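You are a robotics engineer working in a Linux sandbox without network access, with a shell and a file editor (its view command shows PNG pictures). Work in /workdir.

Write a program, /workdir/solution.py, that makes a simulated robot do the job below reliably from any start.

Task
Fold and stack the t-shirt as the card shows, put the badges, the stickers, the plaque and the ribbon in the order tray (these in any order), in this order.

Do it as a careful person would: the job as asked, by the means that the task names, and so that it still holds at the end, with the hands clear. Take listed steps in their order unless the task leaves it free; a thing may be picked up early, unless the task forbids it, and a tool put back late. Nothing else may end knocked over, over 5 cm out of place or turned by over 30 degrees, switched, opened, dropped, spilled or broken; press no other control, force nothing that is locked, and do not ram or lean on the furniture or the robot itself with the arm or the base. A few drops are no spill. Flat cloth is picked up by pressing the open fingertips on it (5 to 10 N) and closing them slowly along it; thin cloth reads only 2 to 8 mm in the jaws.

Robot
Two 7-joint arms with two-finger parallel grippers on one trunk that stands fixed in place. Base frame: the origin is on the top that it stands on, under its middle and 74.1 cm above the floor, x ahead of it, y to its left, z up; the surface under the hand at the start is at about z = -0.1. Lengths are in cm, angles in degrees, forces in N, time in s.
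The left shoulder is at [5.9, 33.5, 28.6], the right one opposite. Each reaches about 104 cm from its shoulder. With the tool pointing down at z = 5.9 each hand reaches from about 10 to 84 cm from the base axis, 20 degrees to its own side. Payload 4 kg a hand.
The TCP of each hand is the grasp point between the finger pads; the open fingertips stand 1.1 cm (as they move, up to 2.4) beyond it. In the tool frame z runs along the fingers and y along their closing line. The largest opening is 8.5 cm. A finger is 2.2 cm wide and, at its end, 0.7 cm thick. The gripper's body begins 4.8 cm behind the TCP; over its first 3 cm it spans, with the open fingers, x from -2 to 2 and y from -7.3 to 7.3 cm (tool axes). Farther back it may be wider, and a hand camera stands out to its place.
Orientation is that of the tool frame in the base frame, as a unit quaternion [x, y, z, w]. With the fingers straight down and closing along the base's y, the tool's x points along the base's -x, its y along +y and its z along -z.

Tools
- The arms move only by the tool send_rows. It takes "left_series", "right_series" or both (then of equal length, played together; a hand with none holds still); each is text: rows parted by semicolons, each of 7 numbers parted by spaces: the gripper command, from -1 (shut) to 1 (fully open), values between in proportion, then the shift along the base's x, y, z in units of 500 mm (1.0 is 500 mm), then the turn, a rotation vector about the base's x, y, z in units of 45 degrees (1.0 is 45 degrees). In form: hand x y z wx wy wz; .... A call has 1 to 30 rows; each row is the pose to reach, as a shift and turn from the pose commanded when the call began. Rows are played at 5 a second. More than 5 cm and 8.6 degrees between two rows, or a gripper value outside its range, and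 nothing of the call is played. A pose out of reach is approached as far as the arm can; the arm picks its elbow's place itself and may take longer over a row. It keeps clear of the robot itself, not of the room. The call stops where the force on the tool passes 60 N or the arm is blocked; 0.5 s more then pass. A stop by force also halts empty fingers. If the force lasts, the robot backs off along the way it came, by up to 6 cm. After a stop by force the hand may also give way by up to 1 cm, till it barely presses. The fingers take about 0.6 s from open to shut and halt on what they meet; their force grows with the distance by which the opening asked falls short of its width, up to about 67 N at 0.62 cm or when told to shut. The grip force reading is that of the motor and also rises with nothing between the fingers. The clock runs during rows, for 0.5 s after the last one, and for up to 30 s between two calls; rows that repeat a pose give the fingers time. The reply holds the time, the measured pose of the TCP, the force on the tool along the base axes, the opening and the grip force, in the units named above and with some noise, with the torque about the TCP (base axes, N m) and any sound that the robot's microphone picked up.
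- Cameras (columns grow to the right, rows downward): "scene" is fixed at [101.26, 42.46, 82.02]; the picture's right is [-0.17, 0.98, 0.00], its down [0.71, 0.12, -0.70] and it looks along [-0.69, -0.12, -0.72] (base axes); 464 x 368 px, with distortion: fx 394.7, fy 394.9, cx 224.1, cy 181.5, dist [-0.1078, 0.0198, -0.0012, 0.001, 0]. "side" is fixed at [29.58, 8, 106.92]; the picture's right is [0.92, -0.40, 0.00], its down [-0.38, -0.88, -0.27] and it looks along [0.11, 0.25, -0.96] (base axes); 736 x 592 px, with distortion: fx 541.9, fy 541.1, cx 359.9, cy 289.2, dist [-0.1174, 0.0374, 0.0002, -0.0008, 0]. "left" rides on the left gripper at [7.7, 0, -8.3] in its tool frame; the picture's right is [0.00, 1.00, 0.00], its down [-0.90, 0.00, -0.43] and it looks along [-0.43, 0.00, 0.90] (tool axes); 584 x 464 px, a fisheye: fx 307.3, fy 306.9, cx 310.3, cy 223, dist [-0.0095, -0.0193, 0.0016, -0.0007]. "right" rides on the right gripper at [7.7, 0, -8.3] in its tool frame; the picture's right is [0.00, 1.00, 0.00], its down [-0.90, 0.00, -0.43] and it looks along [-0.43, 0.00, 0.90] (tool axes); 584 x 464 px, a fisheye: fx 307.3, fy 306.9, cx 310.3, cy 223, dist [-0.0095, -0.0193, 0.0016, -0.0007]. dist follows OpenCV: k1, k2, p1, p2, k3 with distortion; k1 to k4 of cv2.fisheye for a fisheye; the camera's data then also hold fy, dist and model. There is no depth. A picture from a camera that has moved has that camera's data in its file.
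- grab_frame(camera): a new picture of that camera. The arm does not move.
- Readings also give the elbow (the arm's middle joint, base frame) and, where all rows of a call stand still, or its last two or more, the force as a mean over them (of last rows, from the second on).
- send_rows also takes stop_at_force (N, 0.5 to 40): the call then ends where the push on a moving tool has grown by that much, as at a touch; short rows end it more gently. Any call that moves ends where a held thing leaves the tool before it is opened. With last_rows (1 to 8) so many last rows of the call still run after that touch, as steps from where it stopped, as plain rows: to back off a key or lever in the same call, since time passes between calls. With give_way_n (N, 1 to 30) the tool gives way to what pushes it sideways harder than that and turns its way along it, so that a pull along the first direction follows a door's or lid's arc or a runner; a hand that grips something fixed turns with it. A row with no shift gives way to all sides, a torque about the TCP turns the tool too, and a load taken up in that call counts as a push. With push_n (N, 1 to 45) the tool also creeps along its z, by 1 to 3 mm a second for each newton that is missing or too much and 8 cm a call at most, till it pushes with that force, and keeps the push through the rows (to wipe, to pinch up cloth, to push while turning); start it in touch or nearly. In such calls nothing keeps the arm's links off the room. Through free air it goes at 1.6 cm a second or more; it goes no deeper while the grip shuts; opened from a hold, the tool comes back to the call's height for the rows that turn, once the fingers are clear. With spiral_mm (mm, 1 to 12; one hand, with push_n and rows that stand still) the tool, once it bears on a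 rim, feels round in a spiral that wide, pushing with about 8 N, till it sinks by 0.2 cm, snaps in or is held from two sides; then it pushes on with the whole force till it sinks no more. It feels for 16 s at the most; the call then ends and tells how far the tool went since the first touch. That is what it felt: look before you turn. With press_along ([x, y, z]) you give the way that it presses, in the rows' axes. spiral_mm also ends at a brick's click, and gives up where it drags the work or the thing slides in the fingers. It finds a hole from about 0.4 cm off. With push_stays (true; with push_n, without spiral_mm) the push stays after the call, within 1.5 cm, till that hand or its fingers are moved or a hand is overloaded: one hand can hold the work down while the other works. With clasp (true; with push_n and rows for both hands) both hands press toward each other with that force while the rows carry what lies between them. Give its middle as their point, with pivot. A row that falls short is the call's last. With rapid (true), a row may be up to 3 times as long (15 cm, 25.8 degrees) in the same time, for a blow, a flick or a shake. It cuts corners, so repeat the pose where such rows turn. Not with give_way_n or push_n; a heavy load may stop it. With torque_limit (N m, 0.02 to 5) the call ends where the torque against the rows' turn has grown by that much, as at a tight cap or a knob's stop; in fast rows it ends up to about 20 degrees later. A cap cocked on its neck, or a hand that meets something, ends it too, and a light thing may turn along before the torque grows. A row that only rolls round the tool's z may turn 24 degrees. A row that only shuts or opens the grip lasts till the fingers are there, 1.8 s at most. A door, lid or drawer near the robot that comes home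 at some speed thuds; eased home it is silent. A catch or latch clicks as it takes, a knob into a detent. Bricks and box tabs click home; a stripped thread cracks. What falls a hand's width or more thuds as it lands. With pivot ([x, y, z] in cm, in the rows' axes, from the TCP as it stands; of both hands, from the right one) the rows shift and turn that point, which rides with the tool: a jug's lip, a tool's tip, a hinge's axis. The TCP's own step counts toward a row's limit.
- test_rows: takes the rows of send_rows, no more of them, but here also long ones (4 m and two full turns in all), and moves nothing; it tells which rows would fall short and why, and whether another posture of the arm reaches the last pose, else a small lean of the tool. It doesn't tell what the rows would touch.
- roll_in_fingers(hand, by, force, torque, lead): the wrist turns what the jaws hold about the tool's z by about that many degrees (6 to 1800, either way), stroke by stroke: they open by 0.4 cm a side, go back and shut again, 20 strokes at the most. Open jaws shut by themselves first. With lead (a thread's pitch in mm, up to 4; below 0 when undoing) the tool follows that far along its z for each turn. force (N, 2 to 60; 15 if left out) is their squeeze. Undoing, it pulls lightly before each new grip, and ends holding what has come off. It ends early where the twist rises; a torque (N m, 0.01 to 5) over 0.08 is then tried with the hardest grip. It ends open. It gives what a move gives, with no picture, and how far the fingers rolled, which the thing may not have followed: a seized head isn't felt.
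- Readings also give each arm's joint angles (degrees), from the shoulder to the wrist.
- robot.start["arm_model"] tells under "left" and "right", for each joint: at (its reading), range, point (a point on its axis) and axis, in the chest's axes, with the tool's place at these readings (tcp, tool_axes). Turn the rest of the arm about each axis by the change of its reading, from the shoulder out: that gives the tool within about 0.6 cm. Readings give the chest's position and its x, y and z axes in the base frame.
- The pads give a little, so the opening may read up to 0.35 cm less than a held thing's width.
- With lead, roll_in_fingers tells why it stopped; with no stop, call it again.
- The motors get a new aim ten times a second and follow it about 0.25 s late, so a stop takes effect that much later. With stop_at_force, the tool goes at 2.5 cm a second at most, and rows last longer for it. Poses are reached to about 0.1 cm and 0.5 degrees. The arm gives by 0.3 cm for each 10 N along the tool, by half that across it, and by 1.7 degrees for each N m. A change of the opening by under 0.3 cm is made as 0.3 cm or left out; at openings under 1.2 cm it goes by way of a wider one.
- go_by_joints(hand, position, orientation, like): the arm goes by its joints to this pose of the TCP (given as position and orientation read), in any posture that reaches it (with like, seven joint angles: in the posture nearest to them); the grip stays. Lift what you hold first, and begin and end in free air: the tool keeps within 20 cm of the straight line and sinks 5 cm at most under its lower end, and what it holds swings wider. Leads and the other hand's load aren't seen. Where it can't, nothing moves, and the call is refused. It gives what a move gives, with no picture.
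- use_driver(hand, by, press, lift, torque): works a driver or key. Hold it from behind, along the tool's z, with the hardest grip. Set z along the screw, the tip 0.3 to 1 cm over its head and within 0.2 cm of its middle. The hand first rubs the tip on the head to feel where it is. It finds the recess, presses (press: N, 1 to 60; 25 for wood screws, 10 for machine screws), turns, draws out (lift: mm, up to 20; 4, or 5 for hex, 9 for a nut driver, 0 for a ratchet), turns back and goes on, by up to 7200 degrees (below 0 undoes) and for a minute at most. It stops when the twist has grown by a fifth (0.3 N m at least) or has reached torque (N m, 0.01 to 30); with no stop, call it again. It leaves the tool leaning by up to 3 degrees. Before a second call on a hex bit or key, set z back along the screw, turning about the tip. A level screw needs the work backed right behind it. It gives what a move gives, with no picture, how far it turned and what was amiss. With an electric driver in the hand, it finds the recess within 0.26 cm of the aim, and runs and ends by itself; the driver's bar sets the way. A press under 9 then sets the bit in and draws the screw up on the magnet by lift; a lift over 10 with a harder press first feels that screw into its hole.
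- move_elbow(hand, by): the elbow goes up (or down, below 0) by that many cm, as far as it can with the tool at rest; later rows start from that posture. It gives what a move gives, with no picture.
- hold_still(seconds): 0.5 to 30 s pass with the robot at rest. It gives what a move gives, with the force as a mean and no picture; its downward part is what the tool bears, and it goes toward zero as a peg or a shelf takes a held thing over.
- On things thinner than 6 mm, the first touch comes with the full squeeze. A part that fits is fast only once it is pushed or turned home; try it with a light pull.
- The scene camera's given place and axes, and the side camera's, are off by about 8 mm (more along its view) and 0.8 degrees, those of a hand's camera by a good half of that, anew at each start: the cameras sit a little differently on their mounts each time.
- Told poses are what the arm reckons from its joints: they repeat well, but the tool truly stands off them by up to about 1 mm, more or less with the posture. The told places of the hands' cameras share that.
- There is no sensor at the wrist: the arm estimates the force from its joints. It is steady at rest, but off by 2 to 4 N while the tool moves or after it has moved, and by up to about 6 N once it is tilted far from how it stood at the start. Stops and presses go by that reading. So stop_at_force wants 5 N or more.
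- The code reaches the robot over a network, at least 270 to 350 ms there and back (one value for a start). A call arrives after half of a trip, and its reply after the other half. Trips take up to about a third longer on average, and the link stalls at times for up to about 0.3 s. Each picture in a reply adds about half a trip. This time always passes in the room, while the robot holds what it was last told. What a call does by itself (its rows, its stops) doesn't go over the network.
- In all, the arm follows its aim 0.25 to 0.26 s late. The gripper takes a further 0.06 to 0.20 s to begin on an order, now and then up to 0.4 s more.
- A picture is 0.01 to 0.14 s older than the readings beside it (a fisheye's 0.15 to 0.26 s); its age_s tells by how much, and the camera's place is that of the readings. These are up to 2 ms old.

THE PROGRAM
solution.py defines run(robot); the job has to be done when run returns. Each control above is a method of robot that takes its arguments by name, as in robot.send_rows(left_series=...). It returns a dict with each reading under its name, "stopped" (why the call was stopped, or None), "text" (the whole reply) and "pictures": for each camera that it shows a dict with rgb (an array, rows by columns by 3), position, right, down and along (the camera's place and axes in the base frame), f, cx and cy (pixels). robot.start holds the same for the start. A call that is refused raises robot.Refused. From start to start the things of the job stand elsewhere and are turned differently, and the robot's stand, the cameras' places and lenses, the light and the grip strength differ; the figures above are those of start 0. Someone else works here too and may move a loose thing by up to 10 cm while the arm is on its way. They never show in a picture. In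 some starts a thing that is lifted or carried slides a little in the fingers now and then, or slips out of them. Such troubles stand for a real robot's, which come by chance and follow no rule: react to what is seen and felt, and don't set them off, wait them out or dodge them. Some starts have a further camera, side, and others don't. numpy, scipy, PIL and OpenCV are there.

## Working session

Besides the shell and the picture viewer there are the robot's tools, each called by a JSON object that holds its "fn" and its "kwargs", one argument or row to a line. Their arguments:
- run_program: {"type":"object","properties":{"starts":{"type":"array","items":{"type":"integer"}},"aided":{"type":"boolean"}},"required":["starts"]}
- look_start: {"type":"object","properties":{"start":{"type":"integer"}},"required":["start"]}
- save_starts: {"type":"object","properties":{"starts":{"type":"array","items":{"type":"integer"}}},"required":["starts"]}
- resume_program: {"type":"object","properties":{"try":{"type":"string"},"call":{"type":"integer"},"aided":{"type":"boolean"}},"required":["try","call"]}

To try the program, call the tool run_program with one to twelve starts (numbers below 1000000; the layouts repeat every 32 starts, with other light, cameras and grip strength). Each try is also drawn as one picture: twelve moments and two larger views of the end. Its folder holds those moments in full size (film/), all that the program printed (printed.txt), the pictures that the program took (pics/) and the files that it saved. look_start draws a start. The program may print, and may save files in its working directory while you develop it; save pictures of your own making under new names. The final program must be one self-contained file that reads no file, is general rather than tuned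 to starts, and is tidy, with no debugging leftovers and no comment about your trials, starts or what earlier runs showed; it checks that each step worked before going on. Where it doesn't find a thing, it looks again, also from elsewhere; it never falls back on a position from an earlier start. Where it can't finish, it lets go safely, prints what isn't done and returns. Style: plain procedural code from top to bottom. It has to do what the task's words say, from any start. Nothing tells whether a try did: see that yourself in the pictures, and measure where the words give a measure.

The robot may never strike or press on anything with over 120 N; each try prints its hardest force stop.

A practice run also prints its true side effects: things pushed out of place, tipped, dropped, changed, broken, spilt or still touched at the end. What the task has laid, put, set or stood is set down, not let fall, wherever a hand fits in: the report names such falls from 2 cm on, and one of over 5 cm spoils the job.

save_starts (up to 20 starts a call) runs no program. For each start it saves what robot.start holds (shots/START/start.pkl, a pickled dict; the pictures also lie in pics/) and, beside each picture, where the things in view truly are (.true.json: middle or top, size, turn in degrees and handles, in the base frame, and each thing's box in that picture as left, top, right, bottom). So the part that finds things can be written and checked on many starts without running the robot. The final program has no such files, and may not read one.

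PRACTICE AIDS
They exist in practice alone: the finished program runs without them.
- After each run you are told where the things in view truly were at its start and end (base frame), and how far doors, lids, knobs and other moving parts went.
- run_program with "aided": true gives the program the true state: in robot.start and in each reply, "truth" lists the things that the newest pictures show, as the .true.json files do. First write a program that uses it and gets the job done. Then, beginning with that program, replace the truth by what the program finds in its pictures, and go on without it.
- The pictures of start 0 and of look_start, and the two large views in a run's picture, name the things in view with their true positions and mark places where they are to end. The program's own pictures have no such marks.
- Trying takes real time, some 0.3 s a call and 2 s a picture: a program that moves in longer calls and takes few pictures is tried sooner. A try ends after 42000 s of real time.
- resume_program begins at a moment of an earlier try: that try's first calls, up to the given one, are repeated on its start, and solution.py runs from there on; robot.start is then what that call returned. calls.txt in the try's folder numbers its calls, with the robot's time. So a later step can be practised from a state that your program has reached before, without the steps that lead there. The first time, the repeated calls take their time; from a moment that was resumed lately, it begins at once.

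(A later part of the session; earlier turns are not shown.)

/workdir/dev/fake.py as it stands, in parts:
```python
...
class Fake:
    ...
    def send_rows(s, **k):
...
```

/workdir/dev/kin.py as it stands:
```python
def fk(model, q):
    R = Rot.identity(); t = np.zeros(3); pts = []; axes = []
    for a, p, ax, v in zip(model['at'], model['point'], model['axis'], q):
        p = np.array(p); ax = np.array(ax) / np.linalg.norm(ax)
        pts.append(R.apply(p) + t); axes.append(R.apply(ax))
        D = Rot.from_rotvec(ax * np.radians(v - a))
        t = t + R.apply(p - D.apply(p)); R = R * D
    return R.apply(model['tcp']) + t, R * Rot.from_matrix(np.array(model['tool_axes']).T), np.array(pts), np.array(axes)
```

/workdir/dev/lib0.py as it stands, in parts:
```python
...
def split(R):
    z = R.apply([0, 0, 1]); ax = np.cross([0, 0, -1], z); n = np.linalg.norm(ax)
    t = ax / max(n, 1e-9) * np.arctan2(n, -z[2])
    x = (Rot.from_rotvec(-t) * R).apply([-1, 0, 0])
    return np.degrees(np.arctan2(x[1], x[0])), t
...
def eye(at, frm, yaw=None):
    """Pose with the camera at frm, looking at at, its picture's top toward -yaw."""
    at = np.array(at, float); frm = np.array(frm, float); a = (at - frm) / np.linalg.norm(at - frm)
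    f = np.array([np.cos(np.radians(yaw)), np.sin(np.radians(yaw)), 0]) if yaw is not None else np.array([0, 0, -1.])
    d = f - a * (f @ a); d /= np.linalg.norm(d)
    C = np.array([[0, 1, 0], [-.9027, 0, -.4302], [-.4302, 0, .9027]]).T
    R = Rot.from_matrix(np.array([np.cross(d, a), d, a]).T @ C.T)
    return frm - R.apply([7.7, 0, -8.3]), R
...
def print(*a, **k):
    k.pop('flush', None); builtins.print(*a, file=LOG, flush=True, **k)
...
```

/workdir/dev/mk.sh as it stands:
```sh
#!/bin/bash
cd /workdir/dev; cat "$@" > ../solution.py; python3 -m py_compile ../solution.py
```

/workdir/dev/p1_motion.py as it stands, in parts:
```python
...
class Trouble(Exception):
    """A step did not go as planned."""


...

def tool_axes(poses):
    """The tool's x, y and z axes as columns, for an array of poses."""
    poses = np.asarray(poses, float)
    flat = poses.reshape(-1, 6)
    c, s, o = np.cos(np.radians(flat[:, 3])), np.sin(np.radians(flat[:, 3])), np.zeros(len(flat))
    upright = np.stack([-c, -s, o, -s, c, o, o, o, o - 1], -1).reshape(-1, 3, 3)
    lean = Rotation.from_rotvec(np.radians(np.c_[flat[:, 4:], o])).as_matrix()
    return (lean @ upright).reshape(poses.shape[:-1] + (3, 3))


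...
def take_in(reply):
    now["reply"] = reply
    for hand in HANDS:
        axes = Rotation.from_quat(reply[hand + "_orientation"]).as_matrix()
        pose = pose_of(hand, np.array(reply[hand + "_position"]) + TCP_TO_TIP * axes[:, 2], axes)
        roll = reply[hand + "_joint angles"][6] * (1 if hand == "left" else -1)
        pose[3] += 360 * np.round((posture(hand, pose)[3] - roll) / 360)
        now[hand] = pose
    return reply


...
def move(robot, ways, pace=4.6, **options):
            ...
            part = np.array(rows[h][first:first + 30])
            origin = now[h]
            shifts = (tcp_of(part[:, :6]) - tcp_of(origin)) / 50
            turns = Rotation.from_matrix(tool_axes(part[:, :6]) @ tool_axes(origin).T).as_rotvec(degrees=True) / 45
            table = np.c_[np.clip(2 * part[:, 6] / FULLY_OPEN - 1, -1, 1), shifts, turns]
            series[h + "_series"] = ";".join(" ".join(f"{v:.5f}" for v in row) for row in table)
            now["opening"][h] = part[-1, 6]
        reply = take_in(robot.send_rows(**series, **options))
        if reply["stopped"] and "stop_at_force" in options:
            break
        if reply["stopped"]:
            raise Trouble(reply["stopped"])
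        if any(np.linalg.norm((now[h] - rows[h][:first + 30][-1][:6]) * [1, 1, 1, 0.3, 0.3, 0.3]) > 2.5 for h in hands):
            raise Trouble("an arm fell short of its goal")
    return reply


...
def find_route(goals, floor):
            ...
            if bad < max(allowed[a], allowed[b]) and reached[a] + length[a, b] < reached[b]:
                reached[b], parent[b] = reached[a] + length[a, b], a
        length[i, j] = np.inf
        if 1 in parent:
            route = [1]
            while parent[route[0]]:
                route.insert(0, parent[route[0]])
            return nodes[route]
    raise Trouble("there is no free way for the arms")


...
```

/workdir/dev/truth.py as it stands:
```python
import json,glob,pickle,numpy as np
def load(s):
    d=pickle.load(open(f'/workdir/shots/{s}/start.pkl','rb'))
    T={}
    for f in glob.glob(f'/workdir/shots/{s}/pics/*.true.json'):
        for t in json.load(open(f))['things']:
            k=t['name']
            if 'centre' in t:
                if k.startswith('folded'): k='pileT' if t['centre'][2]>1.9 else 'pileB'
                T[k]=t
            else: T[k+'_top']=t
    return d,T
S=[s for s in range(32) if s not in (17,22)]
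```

View /workdir/dev/a.png

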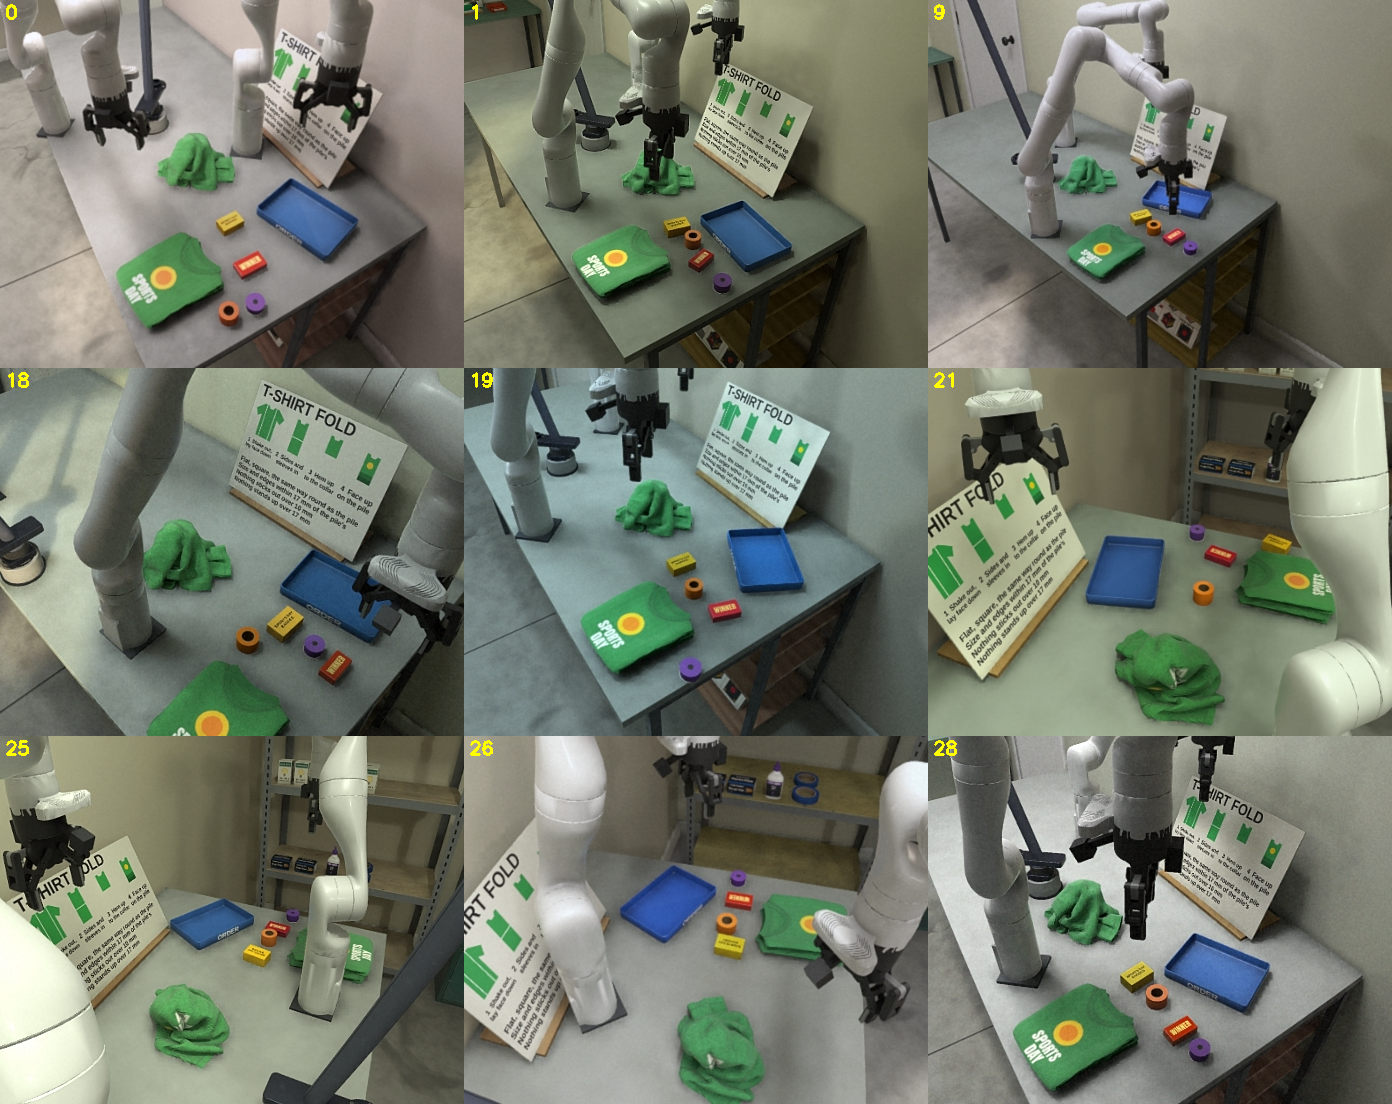

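```bash
cd /workdir/dev; mkdir -p old ../data; mv p1_motion.py e[1-7].py lib0.py kin.py old/; rm -f m?.png; cp ../runs/010_start11/data.pkl ../data/ik_left.pkl; cp ../runs/010_start43/data.pkl ../data/ik_right.pkl
for d in ../runs/009_*; do mkdir -p ../data/$(basename $d); cp -r $d/pics $d/log.txt ../data/$(basename $d)/; done
cat > p1.py <<'E'
"""Folds the t-shirt, lays it on its pile and then puts the four small things into the order tray.

Lengths are in cm and angles in degrees, in the base frame. A pose is the 4 x 4 matrix of the tool's axes
at the point between the shut fingertips.
"""
import itertools

import cv2
import numpy as np
from scipy import ndimage, optimize
from scipy.spatial import cKDTree
from scipy.spatial.transform import Rotation

HANDS = ("left", "right")
UP = np.array([0.0, 0.0, 1.0])
TCP_TO_TIP = 2.4
FULLY_OPEN = 8.5
HOVER = 13.0

# Balls (x, y, z, radius) that cover a hand, in the tool's axes, and the radii of all balls of an arm.
HAND_BALLS = np.array([
    [0, 0, -2.8, 1.7], [0, 3.2, -7.5, 2.7], [0, -3.2, -7.5, 2.7], [0, 0, -12, 4.4], [0, 0, -17.5, 4.2],
    [0, 0, -22.5, 4.2], [0, 0, -27.5, 4.3], [8.3, 0, -11, 2.8], [-4.2, 0, -10.5, 2.4],
    [5.2, 2.2, -18, 3.0], [5.2, -2.2, -18, 3.0]])
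RADII = np.r_[4.9, 4.9, 4.9, 5.3, 5.3, 4.8, 4.5, 4.3, 4.6, 4.6, HAND_BALLS[:, 3]]
MARGIN = 4.0
LIMIT_MARGINS = np.array([20, 12, 20, 12, 20, 10, 18])

arms = {}
now = {"joints": {}, "pose": {}, "opening": {}}
room = {}


class Trouble(Exception):
    """A step did not go as planned."""


def unit(v):
    return v / np.linalg.norm(v, axis=-1, keepdims=True)


def heading(v):
    return np.degrees(np.arctan2(v[..., 1], v[..., 0]))


def toward(angle):
    angle = np.radians(angle)
    return np.stack([np.cos(angle), np.sin(angle), 0 * angle], -1)


def wrap(angle):
    return (angle + 180) % 360 - 180


def other(hand):
    return "left" if hand == "right" else "right"


def right_of(direction):
    return np.cross(direction, UP)


def on_table(point, height=0.0):
    return point * [1, 1, 0] + UP * (room["table"] + height)


def pose_from(axes, place):
    return np.r_[np.c_[axes, place], [[0, 0, 0, 1]]]


# ---------------------------------------------------------------- the arms and what is in their way

def spheres(centres, radius, margin=MARGIN):
    """Obstacles are rows of x, y, z, radius and the gap that an arm should keep from them."""
    centres = np.asarray(centres, float)
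    sizes = [np.broadcast_to(size, centres.shape[:-1])[..., None] for size in (radius, margin)]
    return np.concatenate([centres] + sizes, -1)


def half_space(point, normal, margin=MARGIN):
    return spheres([point - 1e5 * normal], 1e5, margin)


def read_arms(start):
    chest, turn = np.array(start["chest position"]), np.array(start["chest axes"])
    fixed = [spheres([[0, 0, 3], [0, 0, 8]], 5.5), spheres(np.linspace([0, 0, 9], [-22, 0, 92], 22), 2.6)]
    for hand in HANDS:
        model = start["arm_model"][hand]
        points, axes = chest + model["point"] @ turn, unit(model["axis"] @ turn)
        twists = np.zeros((7, 4, 4))
        twists[:, :3, :3] = np.cross(np.eye(3), axes[:, None])
        twists[:, :3, 3] = np.cross(points, axes)
        tool_axes = Rotation.from_matrix((model["tool_axes"] @ turn).T).as_matrix()
        tip = chest + model["tcp"] @ turn + TCP_TO_TIP * tool_axes[:, 2]
        shoulder, elbow, wrist = points[1::2]
        balls = np.r_[shoulder + np.outer([0.38, 0.58, 0.78], elbow - shoulder), elbow + np.outer([-2.3, 2.3], axes[3]),
                      elbow + np.outer([0.27, 0.52, 0.77], wrist - elbow), wrist + np.outer([-1.7, 1.7], axes[5]),
                      tip + HAND_BALLS[:, :3] @ tool_axes.T]
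        foot = points[0] * [1, 1, 0]
        fixed += [spheres(foot + np.outer([2, 7, 12, 17, 22], UP), 4.9), spheres([foot + UP * shoulder[2]], 7.0)]
        arms[hand] = {"at": np.array(model["at"]), "range": np.array(model["range"]).T, "twists": twists, "foot": foot,
                      "sense": np.sign(axes[0, 2]), "tool": pose_from(tool_axes, tip), "balls": np.c_[balls, np.ones(len(balls))],
                      "links": np.r_[1, 2, 2, 2, 2, 3, 3, 4, 4, 4, [6] * len(HAND_BALLS)]}
    room.update(table=0.0, obstacles={"robot": np.concatenate(fixed)})


def forward(hand, joints):
    """Poses and ball centres for an array (..., 7) of joint angles."""
    arm = arms[hand]
    angles = np.radians(joints - arm["at"])[..., None, None]
    links = np.eye(4) + np.sin(angles) * arm["twists"] + (1 - np.cos(angles)) * (arm["twists"] @ arm["twists"])
    for k in range(1, 7):
        links[..., k, :, :] = links[..., k - 1, :, :] @ links[..., k, :, :]
    return links[..., 6, :, :] @ arm["tool"], np.einsum("...bij,bj->...bi", links[..., arm["links"], :3, :], arm["balls"])


def nearest(balls, others=None, floor=0.0):
    """The obstacle that each ball comes nearest to: the room, the table raised by floor, or the other arm's balls."""
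    around = np.concatenate(list(room["obstacles"].values()) + [half_space(on_table(UP, floor), UP, 1.0)])
    around = np.broadcast_to(around, balls.shape[:-2] + around.shape)
    if others is not None:
        around = np.concatenate([around, spheres(np.broadcast_to(others, balls.shape), RADII)], -2)
    centres = np.swapaxes(around[..., :3], -1, -2)
    distance = np.sqrt(np.abs((balls ** 2).sum(-1)[..., None] + (centres ** 2).sum(-2)[..., None, :] - 2 * balls @ centres))
    leeway = (distance - RADII[:, None] - around[..., None, :, 3]) / around[..., None, :, 4]
    return np.take_along_axis(around, leeway.argmin(-1)[..., None], -2)


def closeness(balls, near):
    """For each ball: 0 with the wished gap to its obstacle or more, 1 where they touch."""
    return np.maximum(1 - (np.linalg.norm(balls - near[..., :3], axis=-1) - RADII - near[..., 3]) / near[..., 4], 0)


def tightness(hand, joints, other_joints, floor=0.0):
    balls = forward(hand, joints)[1]
    return closeness(balls, nearest(balls, forward(other(hand), other_joints)[1], floor)).max(-1)


# ---------------------------------------------------------------- planning strokes

def station(tip, closing, lean=0 * UP, twist=40, tilt=35, level=False):
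    """A row of a track: the fingertips' place, the heading of the jaws' closing line, the way that the wrist should
    lean (a vector, in degrees), how many degrees each may easily be off, and whether both tips must be equally high."""
    return np.r_[tip, closing, lean[:2], 57 / twist, 57 / tilt, 30 * level]


def fill_in(tracks):
    """Adds stations to tracks of equal length until they lie close. Also returns the indices of the given ones."""
    tracks = np.array(tracks)
    change = np.diff(tracks, axis=1)
    steps = np.maximum(np.linalg.norm(change[..., :3], axis=-1) / 14, np.linalg.norm(change[..., 3:6], axis=-1) / 35)
    marks = np.r_[0, np.cumsum(np.floor(steps.max(0)) + 1)].astype(int)
    blend = np.array([np.interp(np.arange(marks[-1] + 1), marks, row) for row in np.eye(len(marks))])
    return blend.T @ tracks, marks


def wished_axes(track):
    """The tool's x and z axes that a track asks for."""
    flat = track.reshape(-1, track.shape[-1])
    lean = Rotation.from_rotvec(np.c_[-flat[:, 5], flat[:, 4], 0 * flat[:, 0]], degrees=True)
    return [lean.apply(axis).reshape(track.shape[:-1] + (3,)) for axis in (toward(flat[:, 3] + 90), -UP)]


def first_guesses(hand, track):
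    """Pairs of a track, with the jaws either way round, and rough joint angles, for each winding of the wrist."""
    bearing = np.degrees(np.unwrap(np.radians(heading(track[:, :3] - arms[hand]["foot"]))))
    guesses = []
    for half_turns in range(-5, 6):
        turned = track + 180 * half_turns * np.eye(9)[3]
        roll = turned[:, 3] + 90 - bearing
        if abs(roll.max() + roll.min()) / 2 < 165:
            joints = np.tile([0.0, 25, 0, 95, 0, 55, 0], (len(track), 1))
            joints[:, [0, 6]] = arms[hand]["sense"] * np.c_[bearing, roll]
            guesses.append((turned, joints))
    return guesses


def improve(hand, track, joints, others, frame, stride):
    """One Gauss-Newton step on joint angles (tries, stations, 7). Returns them and each try's cost before the step.
    From station to station the joints change as little as they can, because that is how the arm follows rows."""
    nudged = joints + 0.01 * np.eye(8, 7, -1)[:, None, None]
    poses, balls = forward(hand, nudged)
    poses = (poses @ frame)[..., :3, :]
    x, z = wished_axes(track)
    low, high = arms[hand]["range"]
    misfit = np.concatenate([
        4 * (poses[..., 3] - track[..., :3]), (poses[..., 0] - x) * track[..., 6:7], (poses[..., 2] - z) * track[..., 7:8],
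        poses[..., 2, 1:2] * track[..., 8:], 5 * closeness(balls, nearest(balls[0], others)) ** 1.5,
        5 * np.maximum(1 - np.minimum(nudged - low, high - nudged) / LIMIT_MARGINS, 0) ** 1.5,
        nudged[..., [2, 4]] / 120, np.maximum(1 - nudged[..., 5:6] / 15, 0)], -1)
    slopes = np.moveaxis(misfit[1:] - misfit[0], 0, -2) / 0.01
    motion = np.moveaxis((poses[1:] - poses[0]) * [30, 30, 30, 1], 0, 2).reshape(joints.shape + (12,))
    swivel = np.linalg.eigh(motion @ np.swapaxes(motion, -1, -2))[1][..., 0]
    swivel = unit(swivel[:, 1:] + swivel[:, :-1] * np.sign((swivel[:, 1:] * swivel[:, :-1]).sum(-1))[..., None])
    springs = np.eye(7) / 70 ** 2 + swivel[..., None] * swivel[..., None, :] / 2 ** 2
    tries, count = joints.shape[:2]
    steps, chain = np.diff(joints, axis=1), np.diff(np.eye(count), axis=0)
    pulls = (springs @ steps[..., None])[..., 0]
    stiffness = np.einsum("kmn,tkij->tminj", chain[:, :, None] * chain[:, None], springs, optimize=True)
    for k in range(count):
        stiffness[:, k, :, k] += slopes[:, k] @ np.swapaxes(slopes[:, k], -1, -2) + np.eye(7) * 0.02 / stride
    gradient = (slopes @ misfit[0][..., None])[..., 0] + chain.T @ pulls
    change = np.linalg.solve(stiffness.reshape(tries, 7 * count, -1), gradient.reshape(tries, -1, 1)).reshape(joints.shape)
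    cost = (misfit[0] ** 2).sum(-1)
    cost[:, 1:] += (pulls * steps).sum(-1)
    return joints - change / np.maximum(np.abs(change).max(-1, keepdims=True) / stride, 1), cost.max(1)


def plan(tracks, hands=HANDS, frame=np.eye(4)):
    """Plans a stroke along one track, or along two at once, with whichever hands suit best.
    Returns its cost and, for each hand, which track it takes, its joint angles and its poses."""
    tracks, marks = fill_in(tracks)
    alone = {}
    for hand in hands:
        guesses = [(k,) + guess for k, track in enumerate(tracks) for guess in first_guesses(hand, track)]
        index, turned, joints = (np.array(column) for column in zip(*guesses))
        for stride in np.geomspace(30, 4, 12):
            joints, cost = improve(hand, turned, joints, None, frame, stride)
        alone[hand] = [(hand,) + option for option in zip(cost, index, turned, joints)]
    if len(tracks) == 1:
        teams = [(option,) for hand in hands for option in alone[hand]]
        extra = [np.abs(team[0][4][0] - now["joints"][team[0][0]]).max() / 400 for team in teams]
    else:
        teams = [(a, b) for a in alone["left"] for b in alone["right"] if a[2] != b[2]]
        extra = [4 * (tightness("left", a[4], b[4]) ** 2).mean() for a, b in teams]
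    order = np.argsort([sum(option[1] for option in team) + more for team, more in zip(teams, extra)])
    teams = [teams[k] for k in order[:3 if len(tracks) == 2 else 1]]
    members = {options[0][0]: options for options in zip(*teams)}
    turned, joints = ({h: np.array([option[k] for option in members[h]]) for h in members} for k in (3, 4))
    cost = {}
    for stride in np.geomspace(12, 0.5, 8 * len(tracks)):
        for h in members:
            others = forward(other(h), joints[other(h)])[1] if len(tracks) == 2 else None
            joints[h], cost[h] = improve(h, turned[h], joints[h], others, frame, stride)
    best = np.argmin(sum(cost.values()))
    stroke = {"cost": max(c[best] for c in cost.values()), "marks": marks, "index": {}, "joints": {}, "poses": {}}
    for h in members:
        poses = forward(h, joints[h][best])[0]
        poses[:, :3, 3] += turned[h][best, :, :3] - (poses @ frame)[:, :3, 3]
        stroke["index"][h], stroke["joints"][h], stroke["poses"][h] = members[h][best][2], joints[h][best], poses
    return stroke


# ---------------------------------------------------------------- moving

def measured_pose(hand):
    axes = Rotation.from_quat(now["reply"][hand + "_orientation"]).as_matrix()
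    return pose_from(axes, now["reply"][hand + "_position"] + TCP_TO_TIP * axes[:, 2])


def turn_between(a, b):
    return Rotation.from_matrix(b[..., :3, :3] @ a[:3, :3].T).as_rotvec(degrees=True)


def shifted(pose, by):
    return pose_from(pose[:3, :3], pose[:3, 3] + by)


def take_in(reply, aims):
    """Notes a reply and the poses that are now commanded. Returns whether the hands reached their aims."""
    now["reply"] = reply
    arrived = not reply.get("stopped")
    for hand in HANDS:
        now["joints"][hand] = np.array(reply[hand + "_joint angles"], float)
        pose = measured_pose(hand)
        aim = aims.get(hand, now["pose"].get(hand, pose))
        off = max(np.linalg.norm(pose[:3, 3] - aim[:3, 3]), np.linalg.norm(turn_between(pose, aim)) / 3)
        now["pose"][hand] = aim if off < 0.9 and not reply.get("stopped") else pose
        arrived = arrived and off < 2
    return arrived


def move(robot, ways, pace=4.6, **options):
    """Takes one or both hands through equally long lists of (pose, opening), at most pace cm a row."""
    tcp = lambda poses: poses[..., :3, 3] - TCP_TO_TIP * poses[..., :3, 2]
    rows = {h: [(now["pose"][h], now["opening"][h])] for h in ways}
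    legs = list(zip(*ways.values()))
    for ends, most in zip(legs, np.broadcast_to(pace, len(legs))):
        starts = [rows[h][-1] for h in ways]
        steps = 1 + int(max(max(np.linalg.norm(tcp(b[0]) - tcp(a[0])) / most, np.linalg.norm(turn_between(a[0], b[0])) / 7.9)
                            for a, b in zip(starts, ends)))
        for h, (a, was), (b, opening) in zip(ways, starts, ends):
            for share in np.arange(1, steps + 1) / steps:
                axes = Rotation.from_rotvec(share * turn_between(a, b), degrees=True).as_matrix() @ a[:3, :3]
                rows[h].append((pose_from(axes, a[:3, 3] + share * (b - a)[:3, 3]), was + share * (opening - was)))
    for first in range(1, len(rows[next(iter(ways))]), 30):
        series, aims = {}, {}
        for h in ways:
            poses, openings = (np.array(column) for column in zip(*rows[h][first:first + 30]))
            table = np.c_[np.clip(2 * openings / FULLY_OPEN - 1, -1, 1), (tcp(poses) - tcp(now["pose"][h])) / 50,
                          turn_between(now["pose"][h], poses) / 45]
            series[h + "_series"] = ";".join(" ".join(f"{value:.5f}" for value in row) for row in table)
            aims[h], now["opening"][h] = poses[-1], openings[-1]
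        if not take_in(robot.send_rows(**series, **options), aims):
            if now["reply"]["stopped"] and "stop_at_force" in options:
                return
            raise Trouble(now["reply"]["stopped"] or "an arm fell short of its aim")


def find_route(hand, start, goal, other_joints):
    """Corners of a free way through the joint angles, well above the table. None where there is none."""
    dice, count, floor = np.random.default_rng(0), 250, HOVER - 1.5
    shares = (dice.uniform(-0.3, 1.3, (count, 1)) + 0.4 * dice.normal(size=(count, 7))).clip(0, 1)
    stray = dice.normal(size=(count, 7)) * dice.uniform(size=(count, 1)) * [30, 25, 15, 25, 15, 25, 30]
    low, high = arms[hand]["range"]
    nodes = np.r_[[start, goal], np.clip(start + shares * (goal - start) + stray, low + 10, high - 10)]
    tight = tightness(hand, nodes, other_joints, floor)
    if tight[1] > 0.9:
        return None
    keep = (tight < 0.2) | (np.arange(len(nodes)) < 2)
    nodes, allowed = nodes[keep], np.maximum(tight[keep] + 0.1, 0.3)
    length = np.linalg.norm(nodes[:, None] - nodes, axis=-1) + 20
    rest = np.where(np.arange(len(nodes)) == 1, -1e4, length[1])
    reached, parent = np.r_[0, np.full(len(nodes) - 1, np.inf)], {}
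    for batch in [1, 20, 20] + [80] * 10:
        score = np.where(np.isinf(reached), reached[:, None] + length + rest, np.inf)
        picks = np.argsort(score, axis=None)[:batch]
        i, j = np.unravel_index(picks[np.isfinite(score.flat[picks])], score.shape)
        if not len(i):
            break
        for a, b, worst in zip(i, j, tightness(hand, np.linspace(nodes[i], nodes[j], 20), other_joints, floor).max(0)):
            if worst < max(allowed[a], allowed[b]) and reached[a] + length[a, b] < reached[b]:
                reached[b], parent[b] = reached[a] + length[a, b], a
        length[i, j] = np.inf
        if 1 in parent:
            route = [1]
            while parent[route[0]]:
                route.insert(0, parent[route[0]])
            return nodes[route]
    return None


def go(robot, hand, joints, splits=2):
    """Takes an arm straight through its joint angles, in halves where the robot declines the whole way."""
    pose = forward(hand, joints)[0]
    try:
        reply = robot.go_by_joints(hand=hand, position=(pose[:3, 3] - TCP_TO_TIP * pose[:3, 2]).tolist(),
                                   orientation=Rotation.from_matrix(pose[:3, :3]).as_quat().tolist(), like=joints.tolist())
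    except robot.Refused as refusal:
        if not splits:
            raise Trouble(str(refusal))
        for part in ((now["joints"][hand] + joints) / 2, joints):
            go(robot, hand, part, splits - 1)
        return
    if not take_in(reply, {hand: pose}):
        raise Trouble(reply["stopped"] or "an arm fell short of its aim")


def parking(hand, busy, away_from):
    """Joint angles at which an arm is clear of the other arm's (busy) and out of the view down on a place."""
    here = now["joints"][hand]
    bent = [(-12, 128, 64), (5, 112, 63), (-8, 100, 88), (22, 92, 66), (-25, 100, 100)]
    options = np.array([here] + [[turn, a, 0, b, 0, c, roll] for turn in range(-130, 131, 13) for a, b, c in bent
                                 for roll in (np.clip(here[6], -120, 120), 0)])
    balls, others = forward(hand, options)[1], forward(other(hand), busy)[1]
    apart = (np.linalg.norm(balls[:, :, None] - others.reshape(-1, 3), axis=-1) - RADII[:, None] - np.tile(RADII, len(busy))).min((1, 2))
    tight = closeness(balls, nearest(balls, None, HOVER - 1.5)).max(1)
    over = np.linalg.norm((balls - away_from)[:, 8:, :2], axis=-1).min(1)
    cost = 100 * tight ** 2 + 5 * np.maximum(8 - apart, 0) + np.maximum(32 - over, 0) + np.abs(options - here).max(1) / 20
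    return options[np.argmin(cost)]


def travel(robot, goals):
    """Takes empty hands through free air to their goals (joint angles), one after the other."""
    goals = [(h, joints) for h, joints in goals.items() if np.abs(joints - now["joints"][h]).max() > 0.5]
    orders = list(itertools.permutations(goals))
    if len(goals) == 2:
        orders += [(None,) + order for order in orders]
    for order in orders:
        at, legs = dict(now["joints"]), []
        for step in order:
            if step is None:
                first, goal = order[1]
                step = other(first), parking(other(first), np.linspace(at[first], goal, 6), forward(first, goal)[0][:3, 3])
            route = find_route(step[0], at[step[0]], step[1], at[other(step[0])])
            if route is None:
                break
            at[step[0]] = step[1]
            legs += [(step[0], corner) for corner in route]
        else:
            for hand, corner in legs:
                go(robot, hand, corner)
            return
    raise Trouble("there is no free way for the arms")


def get_ready(robot, stroke, keep_in_view=None):
    """Brings the hands to where a stroke begins; a hand that has no part in it moves out of the way."""
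    if stroke["cost"] > 25:
        raise Trouble("the arms cannot reach there")
    goals = {h: joints[0] for h, joints in stroke["joints"].items()}
    if len(goals) == 1:
        (hand, joints), = stroke["joints"].items()
        place = stroke["poses"][hand][0, :3, 3] if keep_in_view is None else keep_in_view
        goals = {other(hand): parking(other(hand), joints, place), **goals}
    travel(robot, goals)


E
cat > t1.py <<'E'
exec(open('p1.py').read())
from truth import *
import pickle,time
np.set_printoptions(precision=1,suppress=True,linewidth=200)
d,T=load(11); read_arms(d); take_in(d,{})
for h in HANDS:
    D=pickle.load(open(f'../data/ik_{h}.pkl','rb')); E=[]
    for tag,hh,r in D:
        now['reply']=r; p=measured_pose(h); q=forward(h,np.array(r[h+'_joint angles']))[0]
        E.append(np.r_[q[:3,3]-p[:3,3],turn_between(p,q)])
    print(h,np.mean(E,0),np.std(E,0))
for s in S:
    d,T=load(s); read_arms(d); take_in(d,{})
    t=T['pileT']; c=np.array(t['corners']); P=on_table(np.array(t['centre']))
    L=[np.linalg.norm(c[i]-c[(i+1)%4]) for i in range(4)]; i=int(np.argmin(L)); v=unit(P-on_table((c[i]+c[(i+1)%4])/2)); u=right_of(v)
    tr=[[station(P+sg*u*7.5+v*x+UP*z,heading(v),v*l,40,50) for x,z,l in [(-10,28,0),(-10,23,0),(0,14,20),(9,5.5,45),(12,7,45),(12,17,45)]] for sg in (-1,1)]
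    t0=time.time(); st=plan(tr); 
    print(s,'%.1f'%st['cost'],'%.2fs'%(time.time()-t0),st['index'],'lean',*[np.degrees(np.arccos(-st['poses'][h][st['marks'][[1,3]],2,2])) for h in HANDS],'tight %.2f'%max(tightness(h,st['joints'][h],st['joints'][other(h)]).max() for h in HANDS),st['joints']['left'][1])
E
python3 t1.py
```

```text
left [-0. -0. -0.  0.  0. -0.] [0.  0.  0.  0.  0.1 0.1]
right [ 0.  0.  0.  0. -0.  0.] [0.  0.  0.  0.1 0.1 0.1]
0 0.7 0.06s {'left': np.int64(1), 'right': np.int64(0)} lean [23.9 13.4] [12.5 33.1] tight 0.10 [ -4.2  37.4 -12.1  69.5 -12.   57.9 -39.8]
1 1.1 0.06s {'left': np.int64(0), 'right': np.int64(1)} lean [45.4 32.6] [ 8.5 25.3] tight 0.06 [ 71.1  68.6 -13.4  17.7 -11.1  54.5 144.2]
2 1.1 0.06s {'left': np.int64(0), 'right': np.int64(1)} lean [42.6 32.7] [ 8.2 26.6] tight 0.04 [ 70.9  69.5 -23.1  14.7   0.1  59.6 148.1]
3 0.9 0.06s {'left': np.int64(0), 'right': np.int64(1)} lean [44.3 31.5] [ 8.2 25.4] tight 0.12 [ 66.3  70.2 -29.3  15.4  -6.   66.4 148.9]
4 0.8 0.05s {'left': np.int64(0), 'right': np.int64(1)} lean [38.9 28.9] [ 8.2 25.7] tight 0.06 [ 68.2  63.7 -13.1  24.3  -9.1  59.1 145.9]
5 0.8 0.05s {'left': np.int64(0), 'right': np.int64(1)} lean [39.  42.6] [ 6.9 21.4] tight 0.07 [ 71.5  61.2  -9.7  29.4 -14.5  57.4 -30. ]
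6 1.2 0.05s {'left': np.int64(0), 'right': np.int64(1)} lean [44.6 33.9] [ 8.3 26.6] tight 0.02 [ 71.   70.7 -24.6  13.7   0.9  57.7 148.3]
7 0.9 0.05s {'left': np.int64(0), 'right': np.int64(1)} lean [40.8 42.7] [ 7.1 21.2] tight 0.07 [ 73.   62.3  -9.1  28.2 -15.8  55.7 -28.8]
8 2.0 0.06s {'left': np.int64(0), 'right': np.int64(1)} lean [58.7 40.7] [ 8.5 26.9] tight 0.00 [ 70.9  75.6 -18.7  13.4 -11.9  38.7 150. ]
9 0.7 0.07s {'left': np.int64(0), 'right': np.int64(1)} lean [39.5 41.3] [ 6.2 21.1] tight 0.08 [ 69.4  59.  -12.3  34.9 -19.   58.6 -32.1]
10 2.2 0.06s {'left': np.int64(0), 'right': np.int64(1)} lean [57.1 41.2] [ 8. 27.] tight 0.00 [ 70.9  75.  -19.2  13.4  -8.7  40.2 152.8]
11 1529.4 0.05s {'left': np.int64(0), 'right': np.int64(1)} lean [93.  34.2] [ 2.5 22.5] tight 1.97 [ 80.2  56.7 -16.2 120.3   6.3 -87.6  26.7]
12 0.9 0.06s {'left': np.int64(0), 'right': np.int64(1)} lean [38.7 29.1] [ 8.2 26.2] tight 0.06 [ 69.9  65.6 -15.   20.   -6.7  61.7 148.1]
13 0.7 0.06s {'left': np.int64(0), 'right': np.int64(1)} lean [37.2 40.7] [ 6.4 21.2] tight 0.08 [ 70.6  56.3 -10.   38.8 -15.5  55.4 -33.7]
14 1.0 0.05s {'left': np.int64(0), 'right': np.int64(1)} lean [43.7 33.5] [ 8.4 25.4] tight 0.05 [ 71.3  68.9 -21.3  16.8  -2.6  57.3 144.2]
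15 1.2 0.05s {'left': np.int64(0), 'right': np.int64(1)} lean [45.7 33. ] [ 7.9 26.7] tight 0.05 [ 65.8  70.5 -14.3  13.7  -9.   55.8 147.3]
16 1.6 0.06s {'left': np.int64(0), 'right': np.int64(1)} lean [50.9 36.5] [ 8.2 26.9] tight 0.00 [ 70.4  72.7 -19.6  13.5  -6.6  49.3 150.8]
18 26.2 0.04s {'left': np.int64(0), 'right': np.int64(1)} lean [63.4 51.1] [ 8.4 23.2] tight 0.42 [ 90.1  53.6 -26.5  72.8 -63.8 -26.9  73.6]
19 2.5 0.05s {'left': np.int64(0), 'right': np.int64(1)} lean [63.6 44.5] [ 8.1 26.9] tight 0.00 [ 67.7  77.6 -17.6  13.3 -14.   31.  150.5]
20 1.6 0.06s {'left': np.int64(0), 'right': np.int64(1)} lean [51.5 36.3] [ 8. 27.] tight 0.00 [ 67.   72.7 -16.2  13.5 -10.7  48.7 149.9]
21 2.2 0.05s {'left': np.int64(0), 'right': np.int64(1)} lean [61.8 42.2] [ 8.4 27. ] tight 0.00 [ 64.7  76.8 -16.7  13.4 -14.3  33.7 147.3]
23 1.1 0.05s {'left': np.int64(0), 'right': np.int64(1)} lean [43.8 33.3] [ 8.3 26.3] tight 0.05 [ 70.9  69.8 -22.2  14.9  -1.4  58.  146.8]
24 1.9 0.05s {'left': np.int64(0), 'right': np.int64(1)} lean [55.8 39.4] [ 8. 27.] tight 0.00 [ 68.   74.5 -17.4  13.4 -11.3  42.6 151.7]
25 539.8 0.04s {'left': np.int64(0), 'right': np.int64(1)} lean [72.5 41.4] [ 8.  22.9] tight 1.34 [ 87.2  61.6 -50.2  85.5 -48.8 -74.4  43.5]
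26 0.6 0.05s {'left': np.int64(1), 'right': np.int64(0)} lean [23.3 15. ] [18.7 34. ] tight 0.10 [-11.4  38.9 -10.6  66.2 -12.1  60.1 -38.8]
27 1.1 0.06s {'left': np.int64(0), 'right': np.int64(1)} lean [46.  32.8] [ 8.5 25.3] tight 0.06 [ 70.3  68.3 -12.9  18.9 -12.1  53.1 143.9]
28 0.8 0.06s {'left': np.int64(0), 'right': np.int64(1)} lean [41.7 39.7] [ 6.1 18.9] tight 0.10 [ 72.4  62.8 -13.2  28.2 -19.1  59.9 -36.9]
29 1.2 0.06s {'left': np.int64(0), 'right': np.int64(1)} lean [43.7 33.2] [ 8.3 26.7] tight 0.03 [ 70.9  70.2 -23.1  13.8  -0.2  58.6 148.6]
30 1.3 0.05s {'left': np.int64(0), 'right': np.int64(1)} lean [48.6 35.1] [ 8.5 25.8] tight 0.05 [ 71.3  71.8 -19.1  13.7  -6.7  52.5 145.5]
31 1.6 0.06s {'left': np.int64(0), 'right': np.int64(1)} lean [52.9 37. ] [ 8.2 27. ] tight 0.00 [ 68.   73.3 -16.3  13.5 -11.5  46.8 149.7]
```

```bash
cd /workdir/dev; python3 - <<'E'
s=open('p1.py').read()
s=s.replace("others, frame, stride)","others, stride)").replace("None, frame, stride","None, stride").replace("poses = (poses @ frame)[..., :3, :]","poses = poses[..., :3, :]")
s=s.replace("def plan(tracks, hands=HANDS, frame=np.eye(4)):","def plan(tracks, hands=HANDS):").replace("poses[:, :3, 3] += turned[h][best, :, :3] - (poses @ frame)[:, :3, 3]","poses[:, :3, 3] = turned[h][best, :, :3]")
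s=s.replace("members[h][best][2], joints","int(members[h][best][2]), joints")
open('p1.py','w').write(s)
E
cat > dbg.py <<'E'
import re, os, time, builtins, pickle
NUM = int(re.findall(r'start(\d+)', os.getcwd())[-1]) if 'start' in os.getcwd() else 0
LOG = open('log.txt', 'w'); T0 = time.time()
np.set_printoptions(precision=1, suppress=True, linewidth=170)
def print(*a, **k):
    builtins.print(*a, file=LOG, flush=True)
def show(tag=''):
    r = now['reply']
    print(f"[{time.time()-T0:.0f}s t={r['time']}] {tag}", *[f"{h[0]}: {measured_pose(h)[:3, 3]} Fz{r[h+'_ft_force'][2]} w{r[h+'_width']}" for h in HANDS], r.get('stopped') or '')
def tee(r):
    for t in r.get('truth', []):
        if t['name'] == 'green t-shirt': return t
_go = go
def go(robot, hand, joints, splits=2):
    t, q = now['reply']['time'], now['joints'][hand]
    _go(robot, hand, joints, splits)
    e = np.abs(now['joints'][hand] - joints).max()
    if VERBOSE or e > 6 or splits < 2: print('     go', hand, splits, 'by %.0f in %.1f s, off %.1f' % (np.abs(joints - q).max(), now['reply']['time'] - t, e))
VERBOSE = False
E
cat > e8.py <<'E'
def run(robot):
    global VERBOSE
    VERBOSE = True
    try: run2(robot)
    except Trouble as e: show('TROUBLE ' + str(e))
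def run2(robot):
    read_arms(robot.start); take_in(robot.start, {}); now['opening'] = {h: FULLY_OPEN for h in HANDS}
    D = {'start': robot.start}
    def snap(h, tag):
        r = robot.grab_frame(camera=h); p = r['pictures'][h]; p['hand'] = h; p['truth'] = r.get('truth'); p['pose'] = measured_pose(h)
        D.setdefault(tag, []).append(p); pickle.dump(D, open('data.pkl', 'wb')); show(tag)
    middle = np.mean([now['pose'][h][:3, 3] for h in HANDS], 0)
    strokes = {}
    for h, s in zip(HANDS, (1, -1)):
        spot = np.array([30, middle[1] + 19 * s, 36]); b = heading(spot - arms[h]['foot'])
        sg = np.sign(now['joints'][h][6]) * arms[h]['sense']
        strokes[h] = plan([[station(spot, b - 90 + sg * r, np.array(l)) for r, l in zip((135, 45, -45, -135), ((0, 0), (-14, 0), (0, 0), (-8, -10 * s)))]], [h])
        print(h, spot, strokes[h]['cost'])
    travel(robot, {h: strokes[h]['joints'][h][0] for h in HANDS})
    for h in HANDS:
        st = strokes[h]; snap(h, 'survey')
        for a, b in zip(st['marks'], st['marks'][1:]):
            move(robot, {h: [(p, FULLY_OPEN) for p in st['poses'][h][a + 1:b + 1]]}); snap(h, 'survey')
            print('    drift', now['joints'][h] - st['joints'][h][b])
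    T = {}
    for p in D['survey']: T.update({t['name']: t for t in p['truth'] if 'centre' in t})
    t = T['folded green t-shirt']; c = np.array(t['corners']); P = on_table(np.array(t['centre']))
    L = [np.linalg.norm(c[i] - c[(i + 1) % 4]) for i in range(4)]; i = int(np.argmin(L)); v = unit(P - on_table((c[i] + c[(i + 1) % 4]) / 2))
    C = on_table(np.array(T['green t-shirt']['centre']))
    room['obstacles']['wall'] = half_space(P + 50 * v, -v)
    def look(place, tag, closing, twist):
        st = plan([[station(place, closing, twist=twist, tilt=15)]]); get_ready(robot, st); snap(list(st['joints'])[0], tag)
    u = right_of(v)
    for s in (-1, 1): look(C + UP * 27 + u * s * 9 - v * 4, 'heap', heading(u), 200)
    look(P + UP * 25, 'pile', heading(u), 200)
    I = np.mean([T[n]['centre'] for n in ('badges', 'stickers', 'plaque', 'ribbon')], 0)
    look(on_table(I, 25), 'items', heading(u), 200)
    for n in ('badges', 'stickers', 'plaque', 'ribbon'): look(on_table(np.array(T[n]['centre']), HOVER), n, heading(u), 200)
    look(on_table(np.array(T['order tray']['centre']), 22) - v * 5 + u * 5, 'tray', heading(u), 200)
E
./mk.sh p1.py dbg.py e8.py
cat > fake.py <<'E'
import sys, numpy as np
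from truth import load
from scipy.spatial.transform import Rotation as R
class Fake:
    """Kinematic stand-in with min-norm IK."""
    class Refused(Exception): pass
    def __init__(s, n, g, truth=None):
        d, T = load(n); s.start = d; s.r = dict(d); d['truth'] = list(T.values()); s.truth = truth; s.n = 0; s.g = g; s.worst = 0
    def set(s, h, q):
        M = s.g['forward'](h, q)[0]
        s.r[h + '_joint angles'] = q.tolist(); s.r[h + '_position'] = M[:3, 3] - 2.4 * M[:3, 2]; s.r[h + '_orientation'] = R.from_matrix(M[:3, :3]).as_quat()
    def ik(s, h, q, p, rot):
        lo, hi = s.g['arms'][h]['range']
        for i in range(12):
            M = s.g['forward'](h, q + .01 * np.eye(8, 7, -1))[0]
            e = np.c_[(p - M[:, :3, 3] + 2.4 * M[:, :3, 2]) / 100, (rot * R.from_matrix(M[:, :3, :3]).inv()).as_rotvec()]
            if np.abs(e[0]).max() < 2e-4: return q, True
            J = (e[0] - e[1:]).T / np.radians(.01)
            q = np.clip(q + np.degrees(J.T @ np.linalg.solve(J @ J.T + 1e-4 * np.eye(6), e[0])), lo, hi)
        return q, np.abs(e[0]).max() < 3e-3
    def send_rows(s, **k):
        s.r = dict(s.r, stopped=None); Q2 = {}
        for h in ('left', 'right'):
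            q = np.array(s.r[h + '_joint angles']); Q2[h] = q[None]
            if h + '_series' in k:
                a = np.array([r.split() for r in k[h + '_series'].split(';')], float); assert len(a) <= 30
                P = np.r_[np.zeros((1, 3)), a[:, 1:4] * 50]; Q = R.from_rotvec(np.r_[np.zeros((1, 3)), a[:, 4:] * 45], degrees=True)
                assert np.linalg.norm(np.diff(P, axis=0), axis=1).max() < 5, 'step'
                assert np.degrees((Q[1:] * Q[:-1].inv()).magnitude()).max() < 8.6, 'turn'
                p0, r0 = np.array(s.r[h + '_position']), R.from_quat(s.r[h + '_orientation']); qs = []; ok = True
                for i in range(1, len(P)):
                    if 'stop_at_force' in k and (p0 + P[i])[2] < 2.4: ok = False; s.r['stopped'] = 'touch'
                    if ok: q, ok = s.ik(h, q, p0 + P[i], Q[i] * r0)
                    qs.append(q)
                s.set(h, q); Q2[h] = np.array(qs)
                s.r[h + '_width'] = max(.4, round((a[-1, 0] + 1) * 4.25, 2))
        l, r = np.broadcast_arrays(Q2['left'], Q2['right'])
        s.worst = max(s.worst, s.g['tightness']('left', l, r).max(), s.g['tightness']('right', r, l).max())
        s.r['time'] = round(s.r['time'] + len(a) * .2 + .8, 1)
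        return s.r
    def go_by_joints(s, hand, position, orientation, like):
        s.r = dict(s.r, stopped=None); s.r['time'] = round(s.r['time'] + .9 + np.abs(np.array(like) - s.r[hand + '_joint angles']).max() / 40, 1); s.set(hand, np.array(like)); return s.r
    def grab_frame(s, camera):
        return dict(s.start, truth=s.truth(s) if s.truth else s.start['truth'])
E
cat > dry.py <<'E'
import runpy,sys,time
sys.path.insert(0,'/workdir/dev')
from fake import *
g=runpy.run_path('/workdir/solution.py'); f=Fake(int(sys.argv[1]),g)
g['run'](f); print(sys.argv[1],'worst %.2f'%f.worst,open('log.txt').read().splitlines()[-1][:100])
E
cd /tmp/d; for s in 0 1 4 9 11 13 18 25 26 28 31; do python3 /workdir/dev/dry.py $s; done; cat log.txt | head -30
```

```text
0 worst 0.00 [0s t=42.7] tray l: [40.3 52.1 22. ] Fz0.0 w8.5 r: [ 45.9 -13.4  21.5] Fz0.0 w8.5 
1 worst 0.00 [0s t=40.9] tray l: [ -4.9 -10.1  21.4] Fz0.0 w8.5 r: [ 62.2 -40.7  22. ] Fz0.0 w8.5 
4 worst 0.00 [0s t=39.2] tray l: [  5.1 -11.5  21.5] Fz0.0 w8.5 r: [ 56.2 -24.9  22. ] Fz0.0 w8.5 
9 worst 0.00 [0s t=38.9] tray l: [  5.1 -11.5  21.5] Fz0.0 w8.5 r: [ 53.6 -26.   22. ] Fz0.0 w8.5 
11 worst 0.00 [0s t=43.2] tray l: [40.5  4.9 21.5] Fz0.0 w8.5 r: [ 44.8 -49.4  22. ] Fz0.0 w8.5 
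13 worst 0.00 [0s t=39.9] tray l: [  5.1 -11.5  21.5] Fz0.0 w8.5 r: [ 59.5 -37.   22. ] Fz0.0 w8.5 
18 worst 0.00 [0s t=40.8] tray l: [33.3 -2.2 21.5] Fz0.0 w8.5 r: [ 38.4 -65.6  22. ] Fz0.0 w8.5 
25 worst 0.00 [0s t=40.1] tray l: [40.5  4.9 21.5] Fz0.0 w8.5 r: [ 39.3 -57.3  22. ] Fz0.0 w8.5 
26 worst 0.00 [0s t=40.5] tray l: [40.5 53.8 22. ] Fz0.0 w8.5 r: [40.5 -4.9 21.4] Fz0.0 w8.5 
28 worst 0.00 [0s t=39.1] tray l: [  5.1 -11.5  21.5] Fz0.0 w8.5 r: [ 52.4 -34.8  22. ] Fz0.0 w8.5 
31 worst 0.00 [0s t=40.8] tray l: [  5.1 -11.5  21.5] Fz0.0 w8.5 r: [ 68.5 -38.5  22. ] Fz0.0 w8.5 
left [ 30. -10.  36.] 0.23568839391760904
right [ 30. -48.  36.] 0.1884176305227754
     go left 2 by 23 in 1.5 s, off 0.0
     go right 2 by 51 in 2.2 s, off 0.0
[0s t=3.7] survey l: [ 30. -10.  36.] Fz0.0 w8.52 r: [ 30. -48.  36.] Fz0.0 w8.52 
[0s t=6.7] survey l: [ 30. -10.  36.] Fz0.0 w8.5 r: [ 30. -48.  36.] Fz0.0 w8.52 
    drift [ 0.1 -0.   0.1  0.  -0.  -0.   0. ]
[0s t=9.9] survey l: [ 30. -10.  36.] Fz0.0 w8.5 r: [ 30. -48.  36.] Fz0.0 w8.52 
    drift [ 0.1  0.   0.2  0.  -0.1  0.   0. ]
[0s t=13.1] survey l: [ 30. -10.  36.] Fz0.0 w8.5 r: [ 30. -48.  36.] Fz0.0 w8.52 
    drift [ 0.  0.  0.  0. -0.  0.  0.]
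[0s t=13.1] survey l: [ 30. -10.  36.] Fz0.0 w8.5 r: [ 30. -48.  36.] Fz0.0 w8.52 
[0s t=16.3] survey l: [ 30. -10.  36.] Fz0.0 w8.5 r: [ 30. -48.  36.] Fz0.0 w8.5 
    drift [-0.3  0.  -0.2 -0.  -0.1  0.   0.1]
[0s t=19.5] survey l: [ 30. -10.  36.] Fz0.0 w8.5 r: [ 30. -48.  36.] Fz0.0 w8.5 
    drift [-0.1  0.  -0.1 -0.  -0.  -0.   0. ]
[0s t=22.7] survey l: [ 30. -10.  36.] Fz0.0 w8.5 r: [ 30. -48.  36.] Fz0.0 w8.5 
    drift [-0.4  0.  -0.3 -0.  -0.1 -0.   0.1]
     go right 2 by 35 in 1.8 s, off 0.0
     go left 2 by 26 in 1.5 s, off 0.0
[0s t=26.0] heap l: [ 22.6 -19.4  27. ] Fz0.0 w8.5 r: [ 40.7 -60.9  21.5] Fz0.0 w8.5 
     go left 2 by 31 in 1.7 s, off 0.0
     go right 2 by 69 in 2.6 s, off 0.0
[0s t=30.3] heap l: [  5.1 -11.5  21.5] Fz0.0 w8.5 r: [ 35.6 -31.8  27. ] Fz0.0 w8.5 
     go right 2 by 38 in 1.8 s, off 0.0
[0s t=32.1] pile l: [  5.1 -11.5  21.5] Fz0.0 w8.5 r: [ 40. -57.  25.] Fz0.0 w8.5 
     go right 2 by 23 in 1.5 s, off 0.0
[0s t=33.6] items l: [  5.1 -11.5  21.5] Fz0.0 w8.5 r: [ 55.5 -43.7  25. ] Fz0.0 w8.5 
     go right 2 by 38 in 1.9 s, off 0.0
[0s t=35.5] badges l: [  5.1 -11.5  21.5] Fz0.0 w8.5 r: [ 43.4 -36.3  13. ] Fz0.0 w8.5 
```

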